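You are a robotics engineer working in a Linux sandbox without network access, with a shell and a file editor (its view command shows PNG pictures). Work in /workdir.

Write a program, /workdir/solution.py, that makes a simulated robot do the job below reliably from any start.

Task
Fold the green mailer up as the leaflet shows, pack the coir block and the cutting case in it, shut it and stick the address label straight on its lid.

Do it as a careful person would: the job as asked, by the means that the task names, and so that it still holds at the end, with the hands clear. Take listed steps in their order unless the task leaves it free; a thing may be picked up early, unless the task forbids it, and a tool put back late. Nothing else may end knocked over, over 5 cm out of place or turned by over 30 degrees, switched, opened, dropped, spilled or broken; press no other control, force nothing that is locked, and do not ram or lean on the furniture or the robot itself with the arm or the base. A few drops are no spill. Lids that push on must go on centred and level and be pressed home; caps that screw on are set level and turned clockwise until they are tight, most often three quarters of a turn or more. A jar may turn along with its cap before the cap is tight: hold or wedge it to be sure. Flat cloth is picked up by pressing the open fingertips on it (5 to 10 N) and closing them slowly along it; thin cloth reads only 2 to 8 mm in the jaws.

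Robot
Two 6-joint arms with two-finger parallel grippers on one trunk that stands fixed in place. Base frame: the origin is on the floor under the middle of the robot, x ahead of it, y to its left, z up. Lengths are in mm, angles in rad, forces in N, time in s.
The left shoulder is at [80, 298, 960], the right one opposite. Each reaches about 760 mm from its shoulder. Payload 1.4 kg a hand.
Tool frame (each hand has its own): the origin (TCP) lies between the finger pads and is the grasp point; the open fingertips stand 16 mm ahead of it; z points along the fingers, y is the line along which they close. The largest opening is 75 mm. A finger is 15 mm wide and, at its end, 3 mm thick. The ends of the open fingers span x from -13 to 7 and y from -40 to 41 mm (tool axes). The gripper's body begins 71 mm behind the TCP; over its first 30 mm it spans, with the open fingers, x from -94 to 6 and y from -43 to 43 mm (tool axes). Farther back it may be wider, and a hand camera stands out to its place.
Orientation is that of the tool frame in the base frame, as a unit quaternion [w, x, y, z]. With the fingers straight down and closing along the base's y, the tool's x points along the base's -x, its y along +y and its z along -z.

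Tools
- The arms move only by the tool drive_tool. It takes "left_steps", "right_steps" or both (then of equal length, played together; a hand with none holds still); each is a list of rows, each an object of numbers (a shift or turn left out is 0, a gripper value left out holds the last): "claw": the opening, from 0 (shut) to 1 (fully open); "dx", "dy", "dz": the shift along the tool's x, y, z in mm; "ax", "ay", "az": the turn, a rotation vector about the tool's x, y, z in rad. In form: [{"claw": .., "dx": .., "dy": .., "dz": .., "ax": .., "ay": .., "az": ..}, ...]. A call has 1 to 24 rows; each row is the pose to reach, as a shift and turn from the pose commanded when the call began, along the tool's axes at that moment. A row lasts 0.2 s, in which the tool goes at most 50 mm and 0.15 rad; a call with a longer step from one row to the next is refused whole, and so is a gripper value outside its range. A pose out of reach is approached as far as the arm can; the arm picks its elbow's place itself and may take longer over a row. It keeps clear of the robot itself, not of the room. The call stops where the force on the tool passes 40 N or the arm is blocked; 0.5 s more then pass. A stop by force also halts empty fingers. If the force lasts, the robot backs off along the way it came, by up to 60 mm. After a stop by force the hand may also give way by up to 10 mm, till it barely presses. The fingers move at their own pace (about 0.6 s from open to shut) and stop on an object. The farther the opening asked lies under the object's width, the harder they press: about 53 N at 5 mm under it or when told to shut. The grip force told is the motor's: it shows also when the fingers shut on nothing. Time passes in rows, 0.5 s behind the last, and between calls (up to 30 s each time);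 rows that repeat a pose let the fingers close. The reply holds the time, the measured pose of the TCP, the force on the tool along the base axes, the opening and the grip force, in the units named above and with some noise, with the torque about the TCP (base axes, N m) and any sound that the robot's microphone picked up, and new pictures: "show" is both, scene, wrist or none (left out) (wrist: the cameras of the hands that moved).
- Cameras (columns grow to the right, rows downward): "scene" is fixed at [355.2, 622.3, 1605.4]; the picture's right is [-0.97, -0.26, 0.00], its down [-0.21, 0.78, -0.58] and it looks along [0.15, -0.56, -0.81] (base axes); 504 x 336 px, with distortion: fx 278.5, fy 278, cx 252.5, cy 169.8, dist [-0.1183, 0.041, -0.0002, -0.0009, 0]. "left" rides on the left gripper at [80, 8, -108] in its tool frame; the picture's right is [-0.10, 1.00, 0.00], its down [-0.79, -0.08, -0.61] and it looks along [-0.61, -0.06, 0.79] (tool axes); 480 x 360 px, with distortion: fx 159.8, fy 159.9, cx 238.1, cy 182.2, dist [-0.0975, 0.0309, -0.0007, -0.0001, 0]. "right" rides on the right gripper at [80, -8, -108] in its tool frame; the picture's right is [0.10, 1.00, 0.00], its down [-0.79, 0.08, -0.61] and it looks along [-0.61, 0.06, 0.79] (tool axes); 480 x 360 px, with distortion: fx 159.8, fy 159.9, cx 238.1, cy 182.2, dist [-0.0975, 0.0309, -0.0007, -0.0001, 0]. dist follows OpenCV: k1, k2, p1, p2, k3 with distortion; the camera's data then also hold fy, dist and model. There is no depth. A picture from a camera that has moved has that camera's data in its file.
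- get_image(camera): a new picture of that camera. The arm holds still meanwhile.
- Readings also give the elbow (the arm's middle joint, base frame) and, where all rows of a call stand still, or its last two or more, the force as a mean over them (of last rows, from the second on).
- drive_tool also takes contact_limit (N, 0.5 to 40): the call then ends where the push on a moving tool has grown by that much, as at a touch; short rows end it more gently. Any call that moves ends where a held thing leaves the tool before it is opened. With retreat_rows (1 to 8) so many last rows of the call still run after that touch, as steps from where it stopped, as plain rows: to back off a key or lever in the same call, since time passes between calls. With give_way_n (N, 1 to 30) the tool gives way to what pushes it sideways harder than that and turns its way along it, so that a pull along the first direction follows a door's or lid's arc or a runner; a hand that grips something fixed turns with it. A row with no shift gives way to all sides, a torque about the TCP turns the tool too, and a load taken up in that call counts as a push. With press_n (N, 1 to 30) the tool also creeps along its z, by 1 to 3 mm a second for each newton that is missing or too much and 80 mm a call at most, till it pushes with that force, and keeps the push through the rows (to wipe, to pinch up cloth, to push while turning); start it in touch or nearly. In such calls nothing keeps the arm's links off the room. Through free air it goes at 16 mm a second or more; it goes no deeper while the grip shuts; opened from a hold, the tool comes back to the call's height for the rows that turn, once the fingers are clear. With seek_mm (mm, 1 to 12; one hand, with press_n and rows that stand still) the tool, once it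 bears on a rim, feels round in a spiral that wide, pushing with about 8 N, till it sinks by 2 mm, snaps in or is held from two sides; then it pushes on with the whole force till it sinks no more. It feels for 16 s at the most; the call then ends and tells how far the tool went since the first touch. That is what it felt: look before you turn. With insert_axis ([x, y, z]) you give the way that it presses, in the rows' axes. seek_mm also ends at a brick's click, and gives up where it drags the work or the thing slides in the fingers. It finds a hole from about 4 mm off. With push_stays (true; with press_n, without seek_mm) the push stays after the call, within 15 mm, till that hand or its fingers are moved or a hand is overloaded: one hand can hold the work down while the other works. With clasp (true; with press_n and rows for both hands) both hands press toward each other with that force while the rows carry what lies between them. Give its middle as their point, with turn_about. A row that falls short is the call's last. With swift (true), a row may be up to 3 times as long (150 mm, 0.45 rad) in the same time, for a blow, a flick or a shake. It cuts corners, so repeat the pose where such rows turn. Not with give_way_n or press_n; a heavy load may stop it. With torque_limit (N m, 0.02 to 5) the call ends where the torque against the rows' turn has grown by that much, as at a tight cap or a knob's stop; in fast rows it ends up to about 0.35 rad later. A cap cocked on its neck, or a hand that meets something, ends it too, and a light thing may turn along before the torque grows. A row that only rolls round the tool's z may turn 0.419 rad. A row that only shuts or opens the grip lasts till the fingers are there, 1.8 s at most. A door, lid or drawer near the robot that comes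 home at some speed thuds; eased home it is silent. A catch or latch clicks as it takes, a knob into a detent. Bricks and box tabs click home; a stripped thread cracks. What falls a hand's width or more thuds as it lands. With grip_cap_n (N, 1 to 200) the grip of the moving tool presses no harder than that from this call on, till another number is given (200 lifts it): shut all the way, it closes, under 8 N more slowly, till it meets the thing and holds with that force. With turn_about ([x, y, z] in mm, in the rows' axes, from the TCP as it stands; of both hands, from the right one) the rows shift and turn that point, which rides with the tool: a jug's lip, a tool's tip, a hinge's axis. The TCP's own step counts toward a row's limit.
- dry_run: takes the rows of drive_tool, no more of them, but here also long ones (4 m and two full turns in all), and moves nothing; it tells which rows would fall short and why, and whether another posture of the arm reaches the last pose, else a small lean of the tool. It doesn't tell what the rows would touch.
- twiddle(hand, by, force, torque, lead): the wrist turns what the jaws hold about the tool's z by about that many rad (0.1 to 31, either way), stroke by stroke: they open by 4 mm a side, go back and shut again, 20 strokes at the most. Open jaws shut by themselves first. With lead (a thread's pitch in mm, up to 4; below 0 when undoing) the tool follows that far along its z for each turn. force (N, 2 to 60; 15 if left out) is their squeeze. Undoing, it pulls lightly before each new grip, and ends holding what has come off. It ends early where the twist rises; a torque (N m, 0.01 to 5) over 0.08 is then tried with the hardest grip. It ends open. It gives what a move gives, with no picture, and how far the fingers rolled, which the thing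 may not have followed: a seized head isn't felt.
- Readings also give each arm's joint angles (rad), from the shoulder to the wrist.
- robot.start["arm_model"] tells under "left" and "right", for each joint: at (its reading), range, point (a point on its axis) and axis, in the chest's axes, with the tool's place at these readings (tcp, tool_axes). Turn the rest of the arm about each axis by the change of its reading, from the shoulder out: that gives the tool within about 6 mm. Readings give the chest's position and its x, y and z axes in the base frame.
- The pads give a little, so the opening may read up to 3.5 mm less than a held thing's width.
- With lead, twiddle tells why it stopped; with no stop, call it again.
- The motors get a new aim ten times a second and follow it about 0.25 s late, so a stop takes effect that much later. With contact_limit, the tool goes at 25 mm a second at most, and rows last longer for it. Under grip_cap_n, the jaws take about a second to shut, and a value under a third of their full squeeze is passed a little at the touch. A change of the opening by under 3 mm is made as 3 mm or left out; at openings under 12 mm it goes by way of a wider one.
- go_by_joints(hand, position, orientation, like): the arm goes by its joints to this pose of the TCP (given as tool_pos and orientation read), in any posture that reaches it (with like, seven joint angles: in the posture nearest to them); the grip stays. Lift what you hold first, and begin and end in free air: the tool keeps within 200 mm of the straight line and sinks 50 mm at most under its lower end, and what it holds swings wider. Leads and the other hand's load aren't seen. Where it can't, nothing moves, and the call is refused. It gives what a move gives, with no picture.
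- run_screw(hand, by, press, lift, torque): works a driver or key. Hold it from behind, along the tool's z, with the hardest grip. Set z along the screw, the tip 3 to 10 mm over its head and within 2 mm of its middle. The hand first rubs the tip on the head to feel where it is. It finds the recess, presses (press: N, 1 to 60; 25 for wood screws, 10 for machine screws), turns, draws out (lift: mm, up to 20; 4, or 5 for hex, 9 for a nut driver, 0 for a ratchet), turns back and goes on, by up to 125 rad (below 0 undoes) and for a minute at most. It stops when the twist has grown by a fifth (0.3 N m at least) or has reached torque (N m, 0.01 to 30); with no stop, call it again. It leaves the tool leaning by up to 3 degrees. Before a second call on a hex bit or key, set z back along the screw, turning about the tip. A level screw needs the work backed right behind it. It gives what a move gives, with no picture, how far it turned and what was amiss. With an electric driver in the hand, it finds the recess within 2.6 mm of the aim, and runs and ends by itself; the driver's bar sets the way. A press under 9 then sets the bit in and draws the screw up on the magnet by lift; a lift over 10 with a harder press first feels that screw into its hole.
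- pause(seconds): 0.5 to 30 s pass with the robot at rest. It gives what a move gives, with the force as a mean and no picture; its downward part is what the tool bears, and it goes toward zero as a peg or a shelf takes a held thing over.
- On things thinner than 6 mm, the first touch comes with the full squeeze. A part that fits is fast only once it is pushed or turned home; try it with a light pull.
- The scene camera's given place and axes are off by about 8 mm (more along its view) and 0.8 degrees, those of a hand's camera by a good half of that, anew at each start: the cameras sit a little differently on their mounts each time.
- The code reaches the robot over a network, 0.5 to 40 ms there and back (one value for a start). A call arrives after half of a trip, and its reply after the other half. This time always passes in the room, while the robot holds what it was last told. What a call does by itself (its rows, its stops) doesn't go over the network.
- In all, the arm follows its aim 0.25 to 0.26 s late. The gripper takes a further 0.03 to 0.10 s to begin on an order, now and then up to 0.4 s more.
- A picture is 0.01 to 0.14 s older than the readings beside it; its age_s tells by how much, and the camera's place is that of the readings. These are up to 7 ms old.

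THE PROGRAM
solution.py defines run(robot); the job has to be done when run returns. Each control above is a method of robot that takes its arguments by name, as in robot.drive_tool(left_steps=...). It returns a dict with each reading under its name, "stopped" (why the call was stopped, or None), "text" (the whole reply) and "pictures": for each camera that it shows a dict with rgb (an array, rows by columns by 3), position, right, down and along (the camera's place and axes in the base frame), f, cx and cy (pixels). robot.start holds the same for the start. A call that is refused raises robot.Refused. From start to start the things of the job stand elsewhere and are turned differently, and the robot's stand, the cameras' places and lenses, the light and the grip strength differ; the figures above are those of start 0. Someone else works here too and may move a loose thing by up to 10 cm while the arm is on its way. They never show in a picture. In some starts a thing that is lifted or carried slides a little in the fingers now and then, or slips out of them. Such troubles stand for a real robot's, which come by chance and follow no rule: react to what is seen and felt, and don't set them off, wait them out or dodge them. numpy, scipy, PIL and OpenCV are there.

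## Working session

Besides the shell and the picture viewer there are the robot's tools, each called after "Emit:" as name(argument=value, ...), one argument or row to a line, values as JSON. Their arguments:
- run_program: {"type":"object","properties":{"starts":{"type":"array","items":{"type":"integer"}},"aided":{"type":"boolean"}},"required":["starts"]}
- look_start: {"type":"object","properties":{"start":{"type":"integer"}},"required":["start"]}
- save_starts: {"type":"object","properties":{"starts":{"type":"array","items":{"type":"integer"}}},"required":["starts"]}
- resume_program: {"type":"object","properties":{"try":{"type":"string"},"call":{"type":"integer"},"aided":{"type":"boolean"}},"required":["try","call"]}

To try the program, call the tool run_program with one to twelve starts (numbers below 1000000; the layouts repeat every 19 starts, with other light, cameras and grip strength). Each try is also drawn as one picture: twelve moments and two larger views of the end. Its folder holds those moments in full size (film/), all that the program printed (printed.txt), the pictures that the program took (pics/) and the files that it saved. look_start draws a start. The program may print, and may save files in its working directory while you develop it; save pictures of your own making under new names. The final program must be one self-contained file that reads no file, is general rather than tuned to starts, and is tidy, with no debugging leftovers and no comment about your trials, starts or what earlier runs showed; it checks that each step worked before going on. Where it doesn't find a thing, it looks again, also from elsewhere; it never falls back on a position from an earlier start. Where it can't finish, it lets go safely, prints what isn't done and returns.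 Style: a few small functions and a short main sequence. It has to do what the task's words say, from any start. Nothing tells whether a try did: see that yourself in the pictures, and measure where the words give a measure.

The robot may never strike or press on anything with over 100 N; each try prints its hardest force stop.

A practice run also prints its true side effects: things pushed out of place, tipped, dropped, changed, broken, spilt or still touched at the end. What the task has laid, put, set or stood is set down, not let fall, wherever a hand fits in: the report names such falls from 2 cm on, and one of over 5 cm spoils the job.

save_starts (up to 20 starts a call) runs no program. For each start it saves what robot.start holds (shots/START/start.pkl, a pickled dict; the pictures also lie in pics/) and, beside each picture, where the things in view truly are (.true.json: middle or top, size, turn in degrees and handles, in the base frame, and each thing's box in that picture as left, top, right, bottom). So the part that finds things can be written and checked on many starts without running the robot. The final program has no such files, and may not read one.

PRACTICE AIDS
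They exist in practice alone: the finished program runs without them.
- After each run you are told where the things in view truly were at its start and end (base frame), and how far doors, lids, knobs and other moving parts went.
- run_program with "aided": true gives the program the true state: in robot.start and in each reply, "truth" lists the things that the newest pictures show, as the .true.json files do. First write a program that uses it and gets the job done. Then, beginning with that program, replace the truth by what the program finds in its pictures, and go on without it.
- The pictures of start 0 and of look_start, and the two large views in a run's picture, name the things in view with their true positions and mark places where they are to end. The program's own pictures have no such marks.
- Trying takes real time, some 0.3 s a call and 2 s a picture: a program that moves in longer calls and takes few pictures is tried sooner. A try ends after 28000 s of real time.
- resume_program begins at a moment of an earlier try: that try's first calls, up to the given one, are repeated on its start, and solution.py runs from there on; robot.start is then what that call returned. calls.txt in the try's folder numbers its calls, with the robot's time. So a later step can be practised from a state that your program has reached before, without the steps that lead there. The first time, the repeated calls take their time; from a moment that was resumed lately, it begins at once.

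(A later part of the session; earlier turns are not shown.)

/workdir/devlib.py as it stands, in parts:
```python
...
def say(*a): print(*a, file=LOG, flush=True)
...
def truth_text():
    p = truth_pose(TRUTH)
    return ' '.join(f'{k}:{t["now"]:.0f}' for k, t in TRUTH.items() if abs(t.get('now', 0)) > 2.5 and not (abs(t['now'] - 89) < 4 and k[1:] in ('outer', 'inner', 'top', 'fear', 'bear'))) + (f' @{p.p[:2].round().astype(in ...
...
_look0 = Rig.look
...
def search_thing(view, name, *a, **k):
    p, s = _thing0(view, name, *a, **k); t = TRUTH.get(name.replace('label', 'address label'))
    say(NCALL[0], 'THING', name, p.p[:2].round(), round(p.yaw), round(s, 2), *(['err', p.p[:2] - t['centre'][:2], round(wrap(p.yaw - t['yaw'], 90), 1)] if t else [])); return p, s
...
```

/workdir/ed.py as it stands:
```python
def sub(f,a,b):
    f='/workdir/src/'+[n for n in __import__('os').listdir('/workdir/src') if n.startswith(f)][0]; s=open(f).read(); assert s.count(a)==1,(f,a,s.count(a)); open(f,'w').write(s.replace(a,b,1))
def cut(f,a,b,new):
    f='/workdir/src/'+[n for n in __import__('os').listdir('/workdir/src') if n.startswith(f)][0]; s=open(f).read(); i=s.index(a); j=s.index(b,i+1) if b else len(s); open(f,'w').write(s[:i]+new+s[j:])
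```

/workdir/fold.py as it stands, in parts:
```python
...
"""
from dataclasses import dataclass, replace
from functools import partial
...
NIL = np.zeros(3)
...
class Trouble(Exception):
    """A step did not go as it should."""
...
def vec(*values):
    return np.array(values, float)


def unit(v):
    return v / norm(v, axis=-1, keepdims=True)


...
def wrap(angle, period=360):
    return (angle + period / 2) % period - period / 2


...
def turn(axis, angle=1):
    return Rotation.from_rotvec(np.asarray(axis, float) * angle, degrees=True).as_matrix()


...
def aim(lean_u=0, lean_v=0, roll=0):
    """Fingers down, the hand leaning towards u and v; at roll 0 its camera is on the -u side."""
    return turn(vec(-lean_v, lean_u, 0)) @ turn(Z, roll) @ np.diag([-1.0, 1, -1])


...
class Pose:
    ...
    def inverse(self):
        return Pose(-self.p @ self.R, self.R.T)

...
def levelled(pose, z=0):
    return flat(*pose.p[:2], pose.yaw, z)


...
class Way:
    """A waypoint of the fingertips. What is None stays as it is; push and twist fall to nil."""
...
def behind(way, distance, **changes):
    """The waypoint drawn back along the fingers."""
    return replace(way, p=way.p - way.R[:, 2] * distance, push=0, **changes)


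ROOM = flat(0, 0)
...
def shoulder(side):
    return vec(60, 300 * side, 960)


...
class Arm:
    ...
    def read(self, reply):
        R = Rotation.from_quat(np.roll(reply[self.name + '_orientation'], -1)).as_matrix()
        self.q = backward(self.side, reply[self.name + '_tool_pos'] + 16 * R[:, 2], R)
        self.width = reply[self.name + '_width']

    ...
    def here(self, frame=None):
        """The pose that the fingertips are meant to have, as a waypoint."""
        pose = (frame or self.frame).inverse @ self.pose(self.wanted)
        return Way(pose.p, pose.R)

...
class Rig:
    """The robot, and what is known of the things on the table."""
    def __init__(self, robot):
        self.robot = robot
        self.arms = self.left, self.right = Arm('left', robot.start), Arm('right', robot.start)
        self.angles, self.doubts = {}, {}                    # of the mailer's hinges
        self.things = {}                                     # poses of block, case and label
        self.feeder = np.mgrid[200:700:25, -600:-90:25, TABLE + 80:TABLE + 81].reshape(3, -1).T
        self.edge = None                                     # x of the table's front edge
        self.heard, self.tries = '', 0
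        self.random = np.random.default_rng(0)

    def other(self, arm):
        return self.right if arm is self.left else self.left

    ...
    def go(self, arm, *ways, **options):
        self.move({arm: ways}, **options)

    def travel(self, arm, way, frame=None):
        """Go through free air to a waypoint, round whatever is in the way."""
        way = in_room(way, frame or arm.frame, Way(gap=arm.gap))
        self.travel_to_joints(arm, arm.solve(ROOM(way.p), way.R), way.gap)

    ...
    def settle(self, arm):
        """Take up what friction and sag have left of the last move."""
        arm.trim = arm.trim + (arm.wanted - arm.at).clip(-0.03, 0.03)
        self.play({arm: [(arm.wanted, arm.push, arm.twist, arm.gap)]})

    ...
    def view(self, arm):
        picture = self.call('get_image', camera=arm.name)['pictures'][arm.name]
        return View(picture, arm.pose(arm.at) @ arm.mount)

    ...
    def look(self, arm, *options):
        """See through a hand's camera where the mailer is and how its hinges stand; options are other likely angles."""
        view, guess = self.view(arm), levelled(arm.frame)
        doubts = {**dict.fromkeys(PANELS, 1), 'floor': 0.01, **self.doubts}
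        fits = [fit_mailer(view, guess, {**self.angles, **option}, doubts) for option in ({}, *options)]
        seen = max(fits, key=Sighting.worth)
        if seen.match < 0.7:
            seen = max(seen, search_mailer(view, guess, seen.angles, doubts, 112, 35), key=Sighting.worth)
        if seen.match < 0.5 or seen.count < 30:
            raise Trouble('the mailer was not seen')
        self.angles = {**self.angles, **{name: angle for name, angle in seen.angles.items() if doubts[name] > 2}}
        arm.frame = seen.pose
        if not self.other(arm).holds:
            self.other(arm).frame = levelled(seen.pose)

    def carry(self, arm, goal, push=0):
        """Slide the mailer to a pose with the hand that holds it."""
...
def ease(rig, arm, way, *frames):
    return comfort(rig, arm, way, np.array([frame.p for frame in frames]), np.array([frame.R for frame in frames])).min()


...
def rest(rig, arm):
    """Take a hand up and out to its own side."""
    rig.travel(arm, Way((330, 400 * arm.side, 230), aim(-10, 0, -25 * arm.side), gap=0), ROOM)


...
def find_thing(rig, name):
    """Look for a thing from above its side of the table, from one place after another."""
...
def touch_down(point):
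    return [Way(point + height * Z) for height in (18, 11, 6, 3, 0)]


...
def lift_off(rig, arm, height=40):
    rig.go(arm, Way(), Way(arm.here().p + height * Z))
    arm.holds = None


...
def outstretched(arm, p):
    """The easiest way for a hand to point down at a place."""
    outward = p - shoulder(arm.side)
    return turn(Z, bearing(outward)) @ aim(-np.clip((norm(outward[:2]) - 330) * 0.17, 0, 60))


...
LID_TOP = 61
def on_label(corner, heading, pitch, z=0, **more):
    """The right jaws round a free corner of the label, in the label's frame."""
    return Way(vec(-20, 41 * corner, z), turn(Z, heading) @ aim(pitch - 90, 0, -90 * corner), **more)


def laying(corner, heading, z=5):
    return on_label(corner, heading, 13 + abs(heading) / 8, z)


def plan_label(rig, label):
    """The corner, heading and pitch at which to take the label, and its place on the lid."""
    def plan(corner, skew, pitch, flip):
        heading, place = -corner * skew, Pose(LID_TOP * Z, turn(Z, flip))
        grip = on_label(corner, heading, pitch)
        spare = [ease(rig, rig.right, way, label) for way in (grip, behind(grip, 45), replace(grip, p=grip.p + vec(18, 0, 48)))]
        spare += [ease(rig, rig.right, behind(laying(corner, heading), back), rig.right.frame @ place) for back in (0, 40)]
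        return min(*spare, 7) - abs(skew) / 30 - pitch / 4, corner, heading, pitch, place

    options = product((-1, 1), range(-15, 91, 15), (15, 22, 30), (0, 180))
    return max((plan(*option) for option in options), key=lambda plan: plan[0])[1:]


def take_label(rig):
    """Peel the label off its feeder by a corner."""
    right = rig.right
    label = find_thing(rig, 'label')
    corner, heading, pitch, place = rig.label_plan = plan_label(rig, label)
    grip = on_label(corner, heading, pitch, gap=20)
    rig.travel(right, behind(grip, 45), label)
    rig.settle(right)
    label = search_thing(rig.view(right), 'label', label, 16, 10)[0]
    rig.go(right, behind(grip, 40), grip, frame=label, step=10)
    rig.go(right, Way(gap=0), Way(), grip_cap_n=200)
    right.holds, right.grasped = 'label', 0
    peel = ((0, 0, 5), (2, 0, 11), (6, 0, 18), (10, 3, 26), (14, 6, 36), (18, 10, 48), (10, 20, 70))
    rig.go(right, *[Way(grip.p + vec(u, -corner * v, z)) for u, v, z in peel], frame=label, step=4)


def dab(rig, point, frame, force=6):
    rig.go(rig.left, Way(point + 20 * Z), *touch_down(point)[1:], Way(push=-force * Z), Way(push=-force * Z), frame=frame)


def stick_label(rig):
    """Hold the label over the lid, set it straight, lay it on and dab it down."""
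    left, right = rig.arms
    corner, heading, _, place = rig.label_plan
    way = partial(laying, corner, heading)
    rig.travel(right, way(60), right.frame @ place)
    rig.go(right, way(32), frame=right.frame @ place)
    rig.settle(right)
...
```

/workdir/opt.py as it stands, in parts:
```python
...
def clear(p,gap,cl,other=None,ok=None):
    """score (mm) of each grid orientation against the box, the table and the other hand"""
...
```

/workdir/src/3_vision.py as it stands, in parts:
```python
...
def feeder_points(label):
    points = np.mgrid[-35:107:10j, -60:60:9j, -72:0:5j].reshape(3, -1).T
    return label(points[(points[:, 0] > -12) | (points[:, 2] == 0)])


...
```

```bash
cd /workdir && cat build devlib.py sim.py simhooks.py ed.py ll tmp/st.py
```

```text
#!/bin/bash
# ./build 'dict(...)' -> dev solution.py ; ./build final
cd /workdir; cat $(LC_ALL=C ls src/[0-9]*.py) > fold.py; python3 -m py_compile fold.py || exit 1
if [ "$1" = final ]; then cp fold.py solution.py; else (cat fold.py; echo; echo "CFG = ${1:-dict()}"; cat devlib.py) > solution.py; fi


# ======== development harness (not part of the final program)
import pickle, sys, time, traceback
np.set_printoptions(precision=1, suppress=True, linewidth=220)
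PEND = ['']; LOG = None; NCALL = [0]; TRUTH = {}; DATA = dict(moves=[], shots=[]); T0 = time.time()
def say(*a): print(*a, file=LOG, flush=True)
def where():
    f = sys._getframe(2); names = []
    while f:
        if f.f_code.co_name not in ('play', 'move', 'go', 'travel_to_joints', '<listcomp>', '_play', 'call', '_call', 'view', 'attempt', '<lambda>'): names.append(f'{f.f_code.co_name}')
        if len(names) == 2: break
        f = f.f_back
    return '<'.join(names)
SHORT = lambda k: k.replace('green mailer ', '').replace('right ', 'R').replace('left ', 'L').replace(' wall', '').replace('wall ', '').replace('front ear', 'fear').replace('back ear', 'bear').replace('tuck ', '').replace('lid wing', 'wing')
def truth_pose(T):
    loc = {'Louter': (0, 95.7, 1, 0), 'Router': (0, -95.7, -1, 0), 'front': (-51.5, 0, 1, -90), 'back': (51.5, 0, -1, -90)}
    ks = [k for k in loc if k in T]
    if not ks: return None
    yaw = np.degrees(np.angle(sum(np.exp(1j * np.radians(bearing(np.array(T[k]['axis']) * loc[k][2]) + loc[k][3])) for k in ks)))
    c = [np.array(T[k]['pivot']) - turn(Z, yaw) @ vec(*loc[k][:2], 0) for k in ks] + ([np.array(T['green mailer']['centre'])] if 'green mailer' in T else [])
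    return flat(*np.mean(c, 0)[:2], yaw)
def truth_text():
    p = truth_pose(TRUTH)
    return ' '.join(f'{k}:{t["now"]:.0f}' for k, t in TRUTH.items() if abs(t.get('now', 0)) > 2.5 and not (abs(t['now'] - 89) < 4 and k[1:] in ('outer', 'inner', 'top', 'fear', 'bear'))) + (f' @{p.p[:2].round().astype(int)} {p.yaw:.1f}' if p else '') + (f' tilt {TRUTH["green mailer"]["tilt"]}' if TRUTH.get('green mailer', {}).get('tilt') else '')
_call0, _play0 = Rig.call, Rig.play
def _call(rig, control, **kw):
    if control == 'drive_tool' and any(k in where() for k in CFG.get('show', ())) and not where().startswith('travel'): kw['show'] = 'wrist'
    NCALL[0] += 1; r = _call0(rig, control, **kw)
    if r.get('pictures'): TRUTH.clear(); TRUTH.update({SHORT(t['name']): t for t in r.get('truth', [])})
    extra = [l[:170] for l in r['text'].split('\n') if not l.startswith(('left_', 'right_', 'chest', 'time_s', 'pictures', 'truth')) and 'joints allow' not in l and l.strip() not in ('', 'taken')]
    if extra: say(NCALL[0], '!!', *extra, *([f"{k} {r[k]}" for k in ('left_tool_pos', 'left_contact_force', 'left_joint angles', 'right_tool_pos', 'right_contact_force', 'right_joint angles')] if r.get('stopped') else []))
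    PEND[0] = ('| ' + truth_text()) if 'show' in kw and TRUTH else ''
    for cam, pic in (r.get('pictures') or {}).items(): cv2.imwrite(f'c{NCALL[0]:03d}_{cam}.jpg', pic['rgb'][..., ::-1], [1, 97])
    if control == 'get_image' and kw['camera'] != 'scene':
        a = rig.left if kw['camera'] == 'left' else rig.right; DATA['shots'].append((NCALL[0], a.name, a.q, a.drift, truth_pose(TRUTH), dict(TRUTH), a.pose(a.at) @ a.mount, a.frame, dict(rig.angles), where(), {k: v for k, v in r['pictures'][a.name].items() if k in ('f', 'fy', 'cx', 'cy', 'dist')}))
    return r
def _play(rig, plans, **kw):
    _play0(rig, plans, **kw)
    for a in plans:
        DATA['moves'].append((NCALL[0], a.name, a.wanted, a.sent, a.q, a.drift, norm(a.push), where()))
        g, m = a.frame.inverse @ a.pose(a.wanted), a.frame.inverse @ a.pose(a.q)
        if not CFG.get('quiet') or not any(k in where() for k in CFG['quiet']):
            say(NCALL[0], where().split('<')[0], a.name[0], g.p.round().astype(int), 'd', (m.p - g.p).round().astype(int), *(['w', a.width] if abs(a.width - a.gap) > 1.2 else []), PEND[0] if a is list(plans)[-1] else '')
Rig.call, Rig.play = _call, _play
def run(robot):
    global LOG
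    if CFG.get('resume'): robot.start['pictures'] = {k: dict(position=NIL, right=X, down=Y, along=Z) for k in ('left', 'right')}
    LOG = open('log.txt', 'w'); rig = Rig(robot); names = [s.__name__ for s in STEPS]; first = 0
    if CFG.get('resume'):
        f = CFG['resume']; state, NCALL[0] = pickle.load(open(f'/workdir/runs/{f}.pkl', 'rb')); first = names.index(CFG.get('first') or f.split('/')[1].split('-')[0])
        for a, d in zip(rig.arms, state.pop('arms')): a.__dict__.update(unpack(d))
        rig.__dict__.update(unpack(state))
    try:
        for step in STEPS[first:]:
            state = pack_({k: v for k, v in rig.__dict__.items() if k not in ('robot', 'arms', 'left', 'right', 'heard')}); state['arms'] = [pack_(a.__dict__) for a in rig.arms]
            pickle.dump((state, NCALL[0]), open(step.__name__ + '.pkl', 'wb')); say('=====', step.__name__, 'call', NCALL[0], f'{time.time() - T0:.0f}s')
            if step.__name__ == CFG.get('stop'): break
            globals().get('attempt', lambda rig, step: step(rig))(rig, step)
    except Exception as e:
        say('FAILED', repr(e)[:300], *[f'{f.name}:{f.lineno}' for f in traceback.extract_tb(e.__traceback__)[1:]]); print('FAILED', step.__name__, repr(e)[:200])
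    say('end', NCALL[0], f'{time.time() - T0:.0f}s')
    pickle.dump(pack_(DATA), open('data.pkl', 'wb'))
def pack_(x):
    if isinstance(x, Pose): return ('Pose', x.p, x.R)
    if isinstance(x, dict): return {k: pack_(v) for k, v in x.items()}
    if type(x) in (list, tuple): return type(x)(pack_(v) for v in x)
    return x
def unpack(x):
    if type(x) is tuple and len(x) == 3 and isinstance(x[0], str) and x[0] == 'Pose': return Pose(x[1], x[2])
    if isinstance(x, dict): return {k: unpack(v) for k, v in x.items()}
    if type(x) in (list, tuple): return type(x)(unpack(v) for v in x)
    return x
_solve0 = solve_calibration
def solve_calibration(rig, shots):
    DATA['cal'] = ([[(q, v.pose) for q, v in t] for t in shots], [a.mount for a in rig.arms]); r = _solve0(rig, shots)
    say('cal', [len(s) for s in shots], round(r, 2), rig.left.frame.p, round(rig.left.frame.yaw, 1), truth_text(), *[(a.offset * 1000).round().astype(int) for a in rig.arms], *[a.shift for a in rig.arms]); return r

_look0 = Rig.look
def _look(rig, arm, *a, **k):
    FITS.clear(); _look0(rig, arm, *a, **k); SEEN[0] = max(FITS, key=Sighting.worth); len(a) and say('   options', *[f'{x.match:.2f}/{x.count}' for x in FITS[:len(a) + 1]]); f = arm.frame; t = truth_pose(TRUTH)
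    say(NCALL[0], 'LOOK', where().split('<')[0], arm.name[0], f'{SEEN[0].match:.2f}/{SEEN[0].count}', (f.p - vec(0, 0, TABLE)).round().astype(int), f'{f.yaw:.1f}', 'tilt', turn_of(levelled(f).R.T @ f.R)[:2], *([] if t is None else ['err', (f.p - t.p)[:2], round(wrap(f.yaw - t.yaw), 1)]),
        *[f'{SHORT(k)}:{v:.0f}/{TRUTH.get(SHORT(k), {}).get("now", np.nan):.0f}'.replace('nan', '?') for k, v in rig.angles.items() if abs(v) > 3 or abs(TRUTH.get(SHORT(k), {}).get('now', 0)) > 3])
Rig.look = _look
SEEN = [None]; FITS = []; _fit0, _search0, _thing0, _spot0 = fit_mailer, search_mailer, search_thing, best_spot
def fit_mailer(*a, **k): SEEN[0] = _fit0(*a, **k); FITS.append(SEEN[0]); return SEEN[0]
def search_mailer(*a, **k):
    old = SEEN[0]; r = _search0(*a, **k); SEEN[0] = r
    if 'look' in where(): say('   searched', round(old.match, 2), old.count, '->', round(r.match, 2), r.count)
    return r
def search_thing(view, name, *a, **k):
    p, s = _thing0(view, name, *a, **k); t = TRUTH.get(name.replace('label', 'address label'))
    say(NCALL[0], 'THING', name, p.p[:2].round(), round(p.yaw), round(s, 2), *(['err', p.p[:2] - t['centre'][:2], round(wrap(p.yaw - t['yaw'], 90), 1)] if t else [])); return p, s
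def best_spot(rig, near, *a, **k):
    r = _spot0(rig, near, *a, **k); say('   spot', where(), r.p[:2].round(), round(r.yaw), 'edge', round(rig.edge)); return r
#!/usr/bin/env python3
"""offline rehearsal: sim.py layouts [from-step] [-v]; perfect perception, random joint offsets; reports tight margins"""
import sys,pickle,json,os; sys.path.insert(0,'/workdir')
import fold
from fold import *
from scipy.spatial import ConvexHull
np.set_printoptions(precision=1,suppress=True,linewidth=200)
EDGE=[338,285,240,295,325,295,325,384,290,270,240,290,334,345,275,225,315,280,245]
def box(x,y,h): return np.array([(a,b,-c) for a in x for b in y for c in h],float)
NAMES='tip+ fin+ tip- fin- plate motor cam stalk wrist fore'.split()
def hand(a,q,w):
    out=[]
    for g in (1,-1):
        f=lambda h,x,t: box((x,5),(g*w/2,g*(w/2+t)),(h,))
        out+=[np.vstack([f(0,-6,2.5),f(22,-24,5.5)]),np.vstack([f(22,-24,5.5),f(45,-48,15),f(65,-72,23),f(77,-95,23)])]
    out+=[box((-98,6),(-43,43),(77,100)),box((-72,-16),(-28,28),(100,225)),box((65,100),(-18,18),(112,152)),box((-16,70),(-5,5),(130,140))]
    p,R,P,A=forward(a.side,q+a.offset); Hs=[p+H@R.T for H in out]
    def ring(c,n):
        e=unit(np.cross(n,(.3,.5,.8))); f=np.cross(n,e); return np.array([c+32*(e*cos(t)+f*sin(t)) for t in range(0,360,45)])
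    cube=lambda c,r: c+r*np.array([(x,y,z) for x in(-1,1) for y in(-1,1) for z in(-1,1)])
    Hs+=[np.vstack([ring(P[4]+A[4]*25,A[4]),ring(P[4]-A[4]*98,A[4])]),np.vstack([cube(P[3],28),cube(P[2],28)])]
    return [H+a.shift for H in Hs]
def dense(H):
    i,j=np.triu_indices(len(H),1); return np.vstack([H[i]+(H[j]-H[i])*t for t in (0,.33,.67,1)])
def dist(P,E): return (P@E[:,:3].T+E[:,3]).max(1).min()
def caller():
    f=sys._getframe(2); n=[]
    while f and len(n)<2:
        if f.f_code.co_name not in('play','move','go','travel_to_joints','<listcomp>'): n.append(f'{f.f_code.co_name}:{f.f_lineno}')
        f=f.f_back
    return '<'.join(n)
V='-v' in sys.argv; args=[a for a in sys.argv[1:] if a!='-v']; ON=[False]; WORST={}
def play(rig,plans,**k):
    N=len(next(iter(plans.values()))); who=caller(); rep={}
    def note(k,v,tag=''): rep[k]=min(rep.get(k,(1e9,'')),(v,tag))
    if ON[0]:
      fix=rig.fixtures(); card=card_points(rig.left.frame,rig.angles); pan=panel_at(FACES)[card[:,2]>742]; card=card[card[:,2]>742]
      for i in list(range(0,N,3))+[N-1]:
        st={a:(plans[a][i][0],plans[a][i][3]) if a in plans else (a.wanted,a.gap) for a in rig.arms}; H={a:hand(a,*st[a]) for a in st}
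        for a in plans:
            E=[ConvexHull(h).equations for h in H[a]]; O=np.vstack([dense(h) for h in H[rig.other(a)]]); n=a.name[0]
            note('gap',min(dist(O,e) for e in E)); note(n+'slack',slack(st[a][0]),f'j{np.minimum(st[a][0]-LOWEST,HIGHEST-st[a][0]).argmin()}'); note(n+'trunk',trunk_room(a.side,st[a][0]))
            note(n+'low',min(h[:,2].min() for h in H[a][4:])-735)
            for nm,e in zip(NAMES,E):
                note(n+'fix',dist(fix,e),nm)
                if len(card) and (not a.holds or nm[:3] not in('tip','fin')) and nm[:3]!='tip': d=(card@e[:,:3].T+e[:,3]).max(1); note(n+'card',d.min()-1.5,nm+'/'+list(PANELS)[pan[d.argmin()]])
      lim=dict(gap=25,slack=3,trunk=15,low=15,fix=12,card=6 if V else -99)
      bad={k:v for k,v in rep.items() if v[0]<lim[k if k=='gap' else k[1:]]}
      if V: print('  ',who,N,*[f'{k}={v[0]:.0f}{v[1]}' for k,v in bad.items()])
      for k,v in bad.items(): WORST.setdefault((who,k),[]).append(f'{LAY}:{v[0]:.0f}{v[1]}')
    for a,p in plans.items():
        for row in p: a.command(*row)
        a.q=a.sent=a.wanted; a.drift=np.zeros(6); a.width=max(a.gap,8 if 'wing' in who else 2)
Rig.play=play; Rig.pause=lambda *a:None; Rig.look=lambda *a,**k:None; Rig.view=lambda *a:None; fold.check_held=lambda *a:None
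TH={}
fold.search_thing=lambda v,name,*a:(TH[name],1)
_sd=fold.set_down
def sd(rig,name,pose,grip): _sd(rig,name,pose,grip); TH[name]=pose
fold.set_down=sd
_bs=fold.best_spot; SP=[]
def bs(*a,**k): r=_bs(*a,**k); SP.append(f'{r.p[0]:.0f},{r.p[1]:.0f},{r.yaw:.0f}'); return r
fold.best_spot=bs
if os.path.exists('/workdir/simhooks.py'): exec(open('/workdir/simhooks.py').read())
class Fake: pass
for LAY in (range(19) if args[0]=='all' else map(int,args[0].split(','))):
    r=Fake(); r.start=pickle.load(open(f'/workdir/shots/{LAY}/start.pkl','rb')); rig=Rig(r); T={}
    for c in('left','right','scene'):
        j=json.load(open(f'/workdir/shots/{LAY}/pics/000_{c}.true.json')); T.update({t['name']:t for t in (j['things'] if isinstance(j,dict) else j)})
    lid=[8,-17,54,4,-71,6,15,10,9,59,-32,-4,-170,151,-55,4,-31,15,-2][LAY]; rig.put_mailer(flat(*T['green mailer']['centre'][:2],lid)); rig.edge=EDGE[LAY]
    for k in CONTENTS: TH[k]=flat(*T[k]['centre'][:2],T[k]['yaw'])
    t=T['address label']; TH['label']=flat(*t['centre'][:2],t['yaw']+90,75); rng=np.random.default_rng(LAY+int(os.environ.get('SEED',0))*100); SP.clear()
    for a in rig.arms:
        a.offset=rng.normal(size=6)*vec(.01,.01,.01,.055,.03,.045)*float(os.environ.get('OFF',1)); m=vec(450,150*a.side,800); a.shift=m-forward(a.side,backward(a.side,m,aim())+a.offset)[0]
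    ON[0]=False; [rest(rig,a) for a in rig.arms]
    try:
        for s in STEPS[1:]:
            ON[0]|=len(args)<2 or s.__name__==args[1]; s(rig)
    except Trouble as e:
        import traceback; print(LAY,'TROUBLE',e,[f'{f.name}:{f.lineno}' for f in traceback.extract_tb(e.__traceback__)[1:4]])
    if V or os.environ.get('SP'): print(LAY,EDGE[LAY],*SP)
if not V:
    for k,v in WORST.items(): print(*k,*v[:9])
Rig.heard=property(lambda s:'click',lambda s,v:None)
def _pinch(rig,arm,part,t=2): rig.go(arm,Way(gap=0),Way()); arm.holds=part
fold.pinch=_pinch
def sd(rig,name,grip,pose): _sd(rig,name,grip,pose); TH[name]=pose
fold.set_down=sd
fold.search_thing=lambda v,name,g,*a:(TH.get(name,g),1)
_pl=fold.plan_label
def pl(*a): r=_pl(*a); SP.append(f'label{r[:3]},{r[3].yaw:.0f}'); return r
fold.plan_label=pl
def sub(f,a,b):
    f='/workdir/src/'+[n for n in __import__('os').listdir('/workdir/src') if n.startswith(f)][0]; s=open(f).read(); assert s.count(a)==1,(f,a,s.count(a)); open(f,'w').write(s.replace(a,b,1))
def cut(f,a,b,new):
    f='/workdir/src/'+[n for n in __import__('os').listdir('/workdir/src') if n.startswith(f)][0]; s=open(f).read(); i=s.index(a); j=s.index(b,i+1) if b else len(s); open(f,'w').write(s[:i]+new+s[j:])
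#!/bin/bash
d=$(ls -d /workdir/runs/* | sort -V | tail -1); [ -n "$1" ] && d=$(ls -d /workdir/runs/$1* | tail -1); cat $d/log.txt | sed -E 's/  */ /g; s/\[ /[/g' | grep -v '^ *[~^]*$\|^ File' | sed -E "s/ [LR](fear|bear):(88|89|90)\/(88|89|90|91|\?)//g; s/ [LR](outer|top|inner):90\/(8[6-9]|9[0-4]|\?)//g; s/ (front|back):(89|90|91)( |$)/ /g; s/ (front|back):(89|90|91)( |$)/ /g" | cut -c1-230
import sys,pickle,os; sys.path.insert(0,'/workdir')
from fold import *
import fold
np.set_printoptions(precision=1,suppress=True,linewidth=200)
def unpack(x):
    if type(x) is tuple and len(x) == 3 and isinstance(x[0], str) and x[0] == 'Pose': return Pose(x[1], x[2])
    if isinstance(x, dict): return {k: unpack(v) for k, v in x.items()}
    if type(x) in (list, tuple): return type(x)(unpack(v) for v in x)
    return x
class F: pass
def load(f):
    r=F(); r.start=pickle.load(open('/workdir/shots/0/start.pkl','rb')); rig=Rig(r)
    state,n=pickle.load(open(f'/workdir/runs/{f}.pkl','rb'))
    for a,d in zip(rig.arms,state.pop('arms')): a.__dict__.update(unpack(d))
    rig.__dict__.update(unpack(state)); return rig
def shots(run):
    import glob; d=glob.glob(f'/workdir/runs/{run}*')[-1]; out={}
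    for n,name,q,drift,tp,T,cam,frame,angles,who,intr in unpack(pickle.load(open(d+'/data.pkl','rb')))['shots']:
        rgb=cv2.imread(f'{d}/c{n:03d}_{name}.jpg')[...,::-1]; out[n]=dict(view=View(dict(rgb=rgb,**intr),cam),true=tp,T=T,frame=frame,angles=angles,who=who,arm=name,rgb=rgb)
    return out
```

```bash
cd /workdir && ./ll 080 | tail -60; ls runs/080_start1 | head -80; ls runs | tail -15
```

```text
===== tuck_flap call 341 177s
342 tuck_flap l [50 52 108] d [-5 -4 -4] w 6.8 | Lwing:172 Rwing:96 @[457 2] 0.6
 spot tuck_flap<run [485. 5.] -2 edge 285
343 carry l [73 48 108] d [-4 -3 -4] w 6.8 | Lwing:172 Rwing:96 @[478 0] -1.7
344 tuck_flap l [17 52 93] d [-4 -2 -3] w 6.8 | Lwing:172 lid:43 Rwing:96 @[479 0] -1.1 tilt 1
346 LOOK tuck_flap r 0.84/77 [481 4 0] -0.2 tilt [-0.4 -0.6] err [1.3 2.8] 1.0 back:89/91 front:89/90 lid:45/43 flap:-3/0 Ltop:90/85 Lwing:172/172 Rwing:96/96
347 tuck_flap r [-46 0 166] d [2 1 0] | Lwing:172 lid:43 Linner:94 Rwing:96 @[479 1] -1.1 tilt 1
348 bend_flap l [17 52 93] d [-6 -4 -5] w 6.8 
348 bend_flap r [-62 0 128] d [0 -1 -2] | Lwing:172 flap:51 lid:46 Rwing:96 @[479 1] -1.7
349 bend_flap l [20 52 96] d [-9 -5 -4] w 6.8 
349 bend_flap r [-29 0 100] d [4 -5 4] | Lwing:172 flap:118 lid:39 Linner:94 Rwing:96 @[482 1] 4.0
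350 bend_flap l [11 52 85] d [-12 -6 -3] w 6.5 
350 bend_flap r [-37 0 78] d [6 -5 3] | Lwing:172 flap:129 lid:55 Linner:94 Rwing:96 @[481 2] 5.7
351 bend_flap l [7 52 77] d [-16 -8 -2] w 6.5 
351 bend_flap r [-42 0 70] d [5 -7 -2] | Lwing:172 flap:131 lid:65 Linner:94 Rwing:96 @[476 -2] 4.9 tilt 1
352 tuck_flap l [7 52 77] d [-10 -5 -2] w 6.5 
352 tuck_flap r [-59 0 78] d [-4 -1 -1] | Lwing:172 flap:105 lid:66 Rwing:96 @[477 -1] 5.1
353 tuck_flap r [-3 0 107] d [0 -2 0] | Lwing:172 lid:66 flap:105 Rwing:96 @[477 -1] 5.1
 options 0.78/84 0.60/66
354 LOOK tuck_flap r 0.78/84 [476 2 -2] 5.7 tilt [0.1 0.2] err [-0.6 3.1] 0.5 back:89/91 front:89/90 lid:64/66 flap:103/105 Ltop:90/85 Lwing:172/172 Rwing:96/96
===== shut_lid call 354 215s
355 shut_lid r [-9 0 95] d [-3 -2 0] | Lwing:172 lid:66 flap:105 Rwing:96 @[477 -1] 5.1
356 shut_lid l [7 52 77] d [-9 -5 -1] w 6.5 | Lwing:172 lid:66 flap:105 Rwing:96 @[477 -1] 5.1
357 shut_lid l [-20 146 100] d [1 1 0] | lid:65 flap:105 Rwing:96 Lwing:103 @[477 1] 5.1
358 shut_lid r [-18 0 65] d [-4 2 -4] | lid:91 flap:88 Rwing:96 Lwing:103 Linner:94 @[476 1] 5.1
360 lift_off r [-18 0 145] d [-3 1 -2] | lid:91 Linner:94 Lwing:103 flap:88 Rwing:96 @[476 1] 5.1
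 options 0.86/132 0.83/104 0.57/70
361 LOOK shut_lid r 0.86/132 [477 4 0] 6.0 tilt [0. -0.4] err [0.1 3.2] 0.9 back:89/91 front:89/89 lid:86/91 flap:90/88 Ltop:90/85 Lwing:100/103 Rwing:96/96
===== take_label call 361 233s
363 THING label [518. -186.] -29 0.63 err [-1.4 -5. ] -4.0
367 THING label [527. -184.] -20 0.24 err [7.6 -3. ] 5.4
368 take_label r [-5 -221 75] d [0 2 4] | Lwing:103 lid:91 flap:88 @[477 -2] 6.3
369 take_label r [-5 -221 75] d [0 4 3] | Lwing:103 lid:92 flap:88 @[477 -2] 6.3
370 take_label r [13 -207 145] d [0 1 1] | Lwing:103 Rwing:96 lid:92 flap:88 @[477 -3] 6.3
===== stick_label call 370 257s
372 stick_label r [-20 -41 93] d [-2 1 -1] | lid:92 flap:88 Lwing:103 @[477 -3] 6.3
 searched 0.61 63 -> 0.73 58
376 LOOK stick_label l 0.73/58 [480 -4 3] 6.4 tilt [-1.5 -1.2] err [2.6 -0.8] 0.1 back:89/91 front:89/89 lid:85/92 flap:90/88 Ltop:90/85 Lwing:100/103 Rwing:96/?
377 THING label on green [477. -5.] 4 0.71
378 stick_label r [-20 -41 66] d [1 3 2] | lid:92 flap:88 Lwing:103 Linner:94 @[477 -3] 6.3
379 dab l [15 0 62] d [0 -1 2] | lid:92 flap:88 Lwing:103 Linner:94 @[477 -3] 6.3
380 !! stops so far: 1, the hardest at 40 N stopped in row 2 (left hand): the force on the tool passed its limit at 40 N (the readings are from after the stop); the commanded pose is now the measured one left_tool_pos [490.1, 2.2,
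FAILED Trouble('stopped in row 2 (left hand): the force on the tool passed its limit at 40 N (the readings are from after the stop); the commanded pose is now the measured one') attempt:1671 stick_label:1639 go:664 move:661 _play:
end 380 281s
c342_left.jpg
c343_left.jpg
c344_left.jpg
c346_right.jpg
c347_right.jpg
c348_left.jpg
c348_right.jpg
c349_left.jpg
c349_right.jpg
c350_left.jpg
c350_right.jpg
c351_left.jpg
c351_right.jpg
c352_left.jpg
c352_right.jpg
c353_right.jpg
c354_right.jpg
c355_right.jpg
c356_left.jpg
c357_left.jpg
c358_right.jpg
c360_right.jpg
c361_right.jpg
c363_right.jpg
c366_right.jpg
c367_right.jpg
c368_right.jpg
c369_right.jpg
c370_right.jpg
c372_right.jpg
c373_right.jpg
c376_left.jpg
c377_left.jpg
c378_right.jpg
c379_left.jpg
c380_right.jpg
calls.txt
data.pkl
film
film.png
log.txt
pics
printed.txt
shut_lid.pkl
solution.py
stick_label.pkl
take_label.pkl
tuck_flap.pkl
071_start15
071_start7
072_start0
072_start1
073_start0
073_start1
074_start0
074_start1
075_start0
075_start1
076_start1
077_start1
078_start1
079_start1
080_start1
```

```bash
cd /workdir && ./sheet.py 080 left,right 4 0.9 363 380 && python3 -c "
from PIL import Image; print(Image.open('tmp/c.png').size)"
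```

```text
/workdir/runs/080_start1 13
(1816, 1296)
```

View /workdir/tmp/c.png

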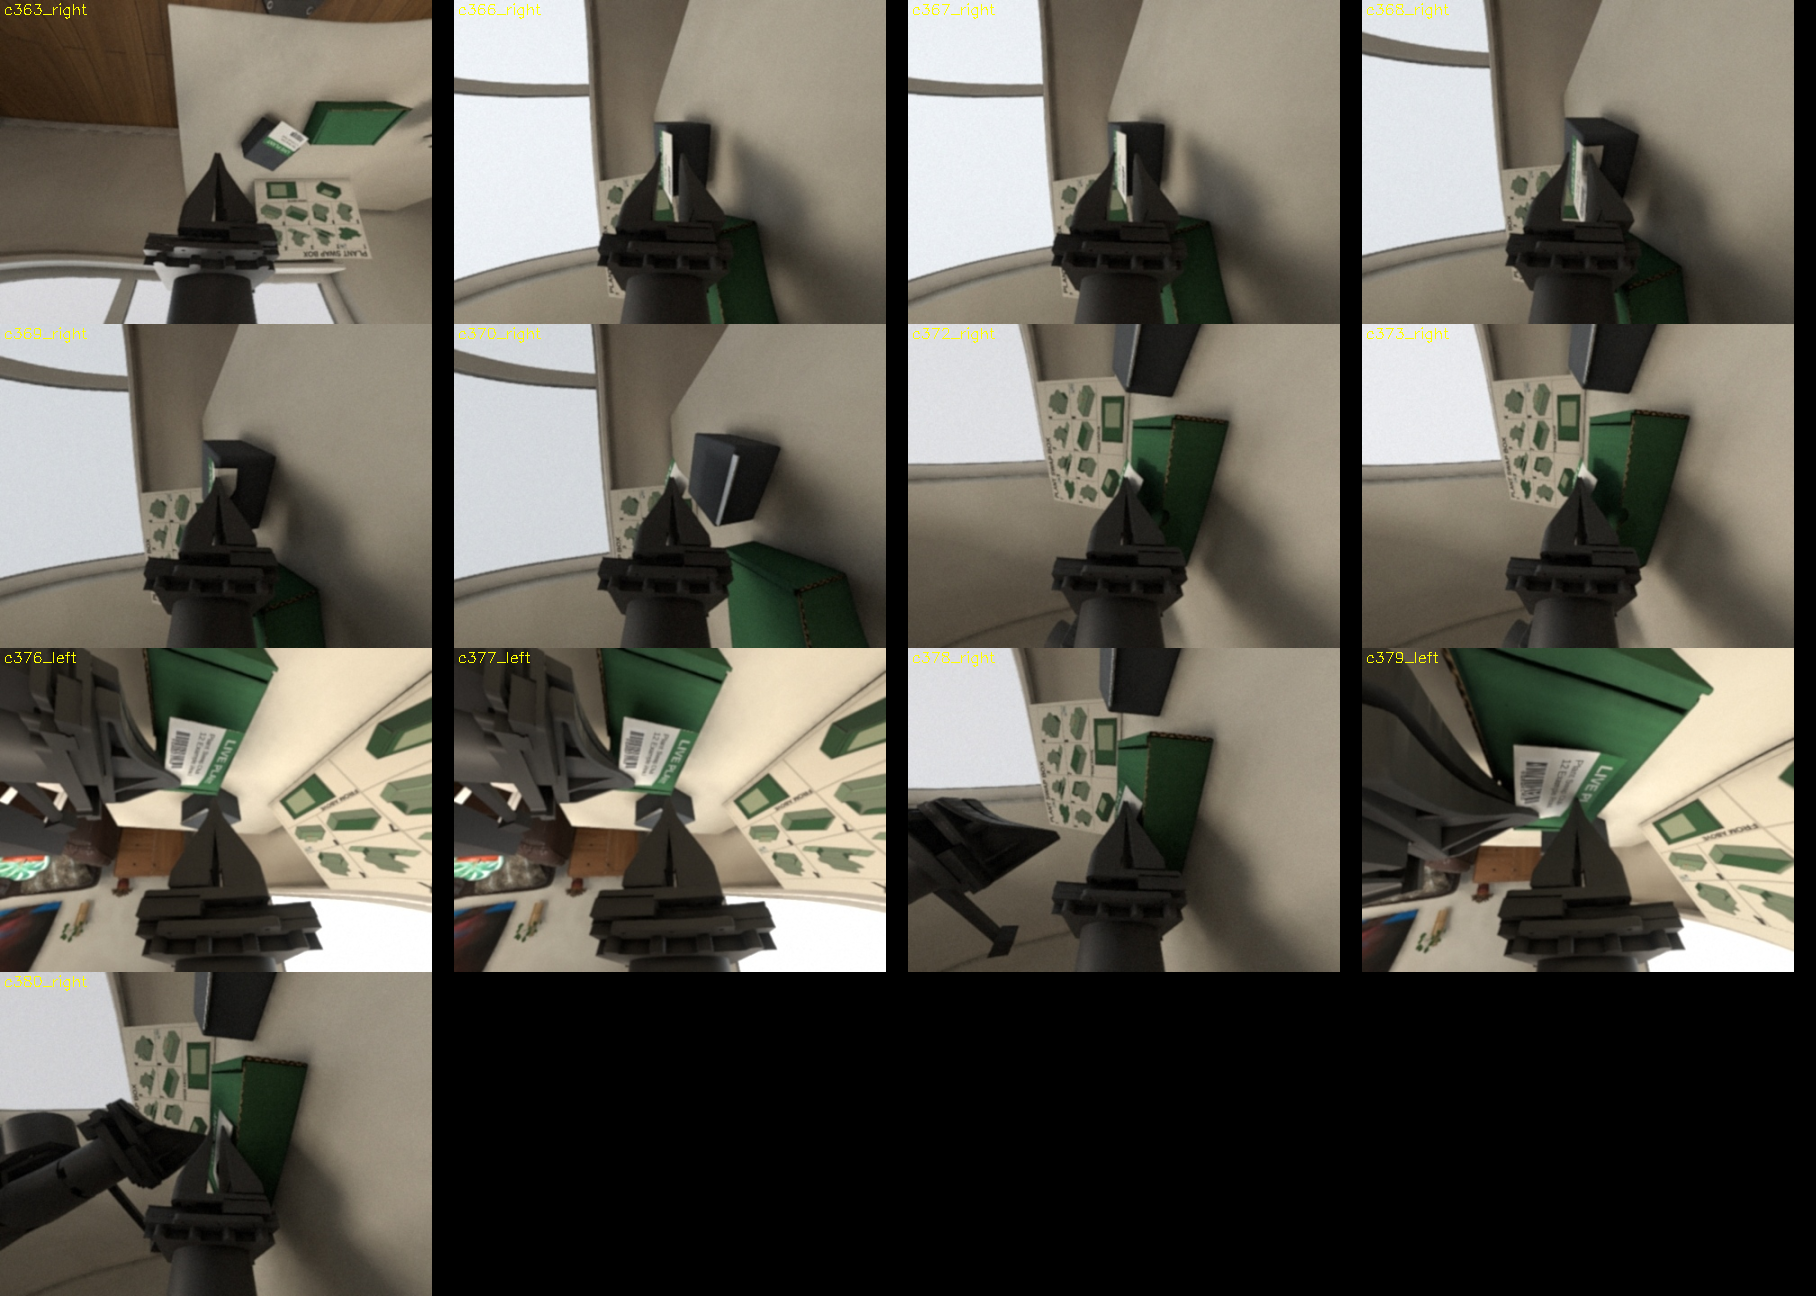

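```bash
cd /workdir && cat > tmp/e1.py <<'EOF'
from ed import *
cut('8q', 'def plan_label', None, '''def plan_label(rig, label):
    """The corner, heading and pitch at which to take the label, and its place on the lid."""
    def plan(corner, skew, pitch, flip):
        heading, place = -corner * skew, Pose(LID_TOP * Z, turn(Z, flip))
        grip, lay = on_label(corner, heading, pitch), laying(corner, heading)
        spare = [ease(rig, rig.right, way, label) for way in (grip, behind(grip, 45), replace(grip, p=grip.p + vec(18, 0, 48)))]
        spare += [ease(rig, rig.right, way, rig.right.frame @ place) for way in (lay, behind(laying(corner, heading, 30), 45))]
        return min(*spare, 7) - abs(skew) / 30 - pitch / 4 - flip / 180, corner, heading, pitch, place

    options = product((-1, 1), range(-15, 91, 15), (15, 22, 30), (0, 180))
    return max((plan(*option) for option in options), key=lambda plan: plan[0])[1:]


def take_label(rig):
    """Peel the label off its feeder by a corner."""
    right, label = rig.right, find_thing(rig, 'label')
    over = ROOM.inverse(label.p) + 30 * unit((label.p - shoulder(right.side)) * vec(1, 1, 0)) + 90 * Z
    rig.travel(right, Way(over, outstretched(right, label.p), gap=20), ROOM)
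    label, score = search_thing(rig.view(right), 'label', label, 40, 30)
    if score < 0.5:
        raise Trouble('the label could not be made out')
    rig.feeder = feeder_points(label)
    corner, heading, pitch, _ = rig.label_plan = plan_label(rig, label)
    grip = on_label(corner, heading, pitch)
    rig.travel(right, behind(grip, 45), label)
    rig.settle(right)
    rig.go(right, behind(grip, 40), grip, frame=label, step=10)
    rig.go(right, Way(gap=0), Way(), grip_cap_n=200)
    right.holds, right.grasped = 'label', 0
    peel = ((0, 0, 5), (2, 0, 11), (6, 0, 18), (10, 3, 26), (14, 6, 36), (18, 10, 48), (10, 20, 70))
    rig.go(right, *[Way(grip.p + vec(u, -corner * v, z)) for u, v, z in peel], frame=label, step=4)


def label_offset(view, expected):
    """How the label lies in its own plane, relative to where it is expected."""
    view.pose = ROOM @ expected.inverse @ view.pose
    pose, score = search_thing(view, 'label on green', ROOM, 24, 25)
    if score < 0.45:
        raise Trouble('the label was not seen over the lid')
    return ROOM.inverse @ pose


def aim_label(rig):
    """Hold the label over the lid and set it straight; return the frame in which to lay it."""
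    left, right = rig.arms
    corner, heading, _, place = rig.label_plan
    frame, hanging = levelled(right.frame) @ place, on_label(corner, heading, -4)
    rig.travel(right, laying(corner, heading, 60), frame)
    rig.travel(left, Way((90, 10, 140), aim(-25, 25, 60), gap=0))
    for _ in range(4):
        rig.go(right, laying(corner, heading, 30 + abs(heading) / 5), frame=frame, step=10)
        offset = label_offset(rig.look(left), right.pose(right.wanted) @ Pose(hanging.p, hanging.R).inverse)
        before, frame = frame, levelled(left.frame) @ place @ offset.inverse
        if norm(frame.p - before.p) < 3 and abs(wrap(frame.yaw - before.yaw)) < 1:
            break
    return frame


def dab(point, force=6):
    return [Way(vec(*point, 20)), *touch_down(vec(*point, 1))[1:], Way(push=-force * Z), Way(push=-force * Z)]


def stick_label(rig):
    """Lay the label on the lid, pin it with the left fingertips, let go and dab it down all over."""
    left, right = rig.arms
    corner, heading, _, place = rig.label_plan
    way, frame = partial(laying, corner, heading), aim_label(rig)
    lid = levelled(left.frame) @ place
    rig.go(right, way(5), frame=frame, step=4)
    rig.go(left, Way(place((22, -10 * corner, 45)), aim(-15, 30, 60)))
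    rig.go(left, *dab((22, -10 * corner)), Way(push=-3 * Z), frame=lid)
    right.holds = None
    with suppress(Trouble):
        rig.go(right, replace(way(7), gap=8), Way(), frame=frame)
    rig.go(right, behind(way(7), 25, gap=8), behind(way(30), 45), frame=frame, step=5)
    rest(rig, right)
    for point in ((0, 0), (25, -38), (25, 38), (0, 38), (0, -38), (-25, 0), (-25, -38), (-25, 38)):
        with suppress(Trouble):
            rig.go(left, Way(), Way(left.here(lid).p * vec(1, 1, 0) + 20 * Z), *dab(point), frame=lid)
    lift_off(rig, left)
    rig.travel(left, Way((90, 10, 140), aim(-25, 25, 60)))
    offset = label_offset(rig.look(left), levelled(left.frame) @ place)
    rest(rig, left)
    if abs(offset.yaw) > 5:
        raise Trouble('the label is not straight')


''')
sub('1', 'from dataclasses', 'from contextlib import suppress\nfrom dataclasses')
sub('4', '''            self.other(arm).frame = levelled(seen.pose)
''', '''            self.other(arm).frame = levelled(seen.pose)
        return view
''')
sub('4', "        self.heard, self.tries = '', 0\n", "        self.heard, self.tries, self.label_plan = '', 0, None\n")
EOF
PYTHONPATH=. python3 tmp/e1.py
python3 - <<'EOF'
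s=open('/workdir/devlib.py').read()
s=s.replace("FITS.clear(); _look0(rig, arm, *a, **k);","FITS.clear(); view = _look0(rig, arm, *a, **k);")
s=s.replace("""Rig.look = _look
""","""    return view
Rig.look = _look
_offset0 = label_offset
def label_offset(view, expected):
    r = _offset0(view, expected); t = TRUTH.get('address label'); seen = expected @ r
    if t: say('   label seen', seen.p.round(), round(seen.yaw, 1), 'true', t['centre'], t['yaw'], t.get('tilt'), 'box', truth_text())
    return r
""")
open('/workdir/devlib.py','w').write(s)
s=open('/workdir/simhooks.py').read()
s+="fold.label_offset=lambda *a: Pose(NIL,np.eye(3))\n"
open('/workdir/simhooks.py','w').write(s)
EOF
./build && time SP=1 ./sim.py all take_label 2>&1 | sed -E 's/^([0-9]+ [0-9]+) .*(label.*)/\1 \2/' | cut -c1-200
```

```text
0 338 label(-1, 0, 15),0
1 285 label(-1, 0, 15),0
2 240 label(1, -90, 30),180
3 295 label(-1, -15, 30),0
4 325 label(-1, -15, 22),0
5 295 label(-1, 60, 15),0
6 325 label(-1, -15, 22),0
7 384 label(-1, 0, 22),0
8 290 label(-1, 0, 15),0
9 270 label(-1, -15, 30),0
10 240 label(-1, 0, 30),0
11 290 label(1, 0, 15),0
12 334 label(-1, 0, 22),0
13 345 label(-1, 0, 22),0
14 275 label(1, 15, 22),0
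15 225 label(1, -75, 15),180
16 315 label(-1, 0, 15),0
17 280 label(1, 15, 30),0
18 245 label(-1, -15, 30),0
travel:670<find_thing:906 rslack 0:2j3 1:2j3 2:2j3 4:2j3 7:2j3 9:2j3 10:2j3 11:2j3 12:2j3
take_label:1621<<module>:77 rfix 0:6tip+ 1:6tip+ 2:0tip- 3:0tip+ 4:2tip+ 5:4fin+ 6:2tip+ 7:4tip+ 8:6tip+
take_label:1622<<module>:77 rfix 0:-1tip+ 1:-1tip+ 2:-1tip- 3:2tip+ 4:2tip- 5:-1tip+ 6:2tip+ 7:1tip+ 8:-1tip+
take_label:1625<<module>:77 rfix 0:1tip+ 1:1tip+ 2:1tip- 3:3tip- 4:3tip+ 5:0tip+ 6:3tip- 7:2tip+ 8:1tip+
stick_label:1669<<module>:77 rtrunk 1:11 8:9
travel:670<take_label:1619 rslack 2:2j3 9:2j2 15:2j3
settle:686<take_label:1620 rslack 2:2j3 9:2j2 15:2j3
take_label:1621<<module>:77 rslack 2:2j3 9:2j2 15:2j3
take_label:1621<<module>:77 rtrunk 2:14 4:12 9:4
take_label:1622<<module>:77 rtrunk 2:14
take_label:1625<<module>:77 rslack 2:2j3 5:2j5 9:2j2 15:2j3
take_label:1625<<module>:77 rtrunk 2:14
travel:670<aim_label:1642 rslack 2:2j3 5:2j5 15:2j3
stick_label:1665<<module>:77 gap 3:12 4:12 6:12 9:12 11:21 14:19 17:19 18:12
stick_label:1668<<module>:77 gap 3:15 4:15 6:15 9:15 11:22 14:21 17:21 18:15
stick_label:1669<<module>:77 gap 3:20 4:20 6:20 9:20 11:19 14:19 17:19 18:20
travel:670<take_label:1619 rtrunk 4:13 9:1
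settle:686<take_label:1620 rtrunk 4:13 9:1
stick_label:1669<<module>:77 rslack 5:2j3 15:2j3
take_label:1622<<module>:77 rslack 9:2j2
travel:670<rest:829 gap 11:20 14:25 17:24
travel:670<aim_label:1643 gap 14:21
travel:670<rest:829 rslack 15:3j3
real	1m31.799s
user	1m29.460s
sys	0m2.344s
```

```bash
cd /workdir && ./build 'dict(show=("take_label","stick_label"), quiet=("travel","survey","rest","stroke","park","settle","pick","bring","set_down"), resume="080_start1/take_label")'
```

```text
(no output)
```

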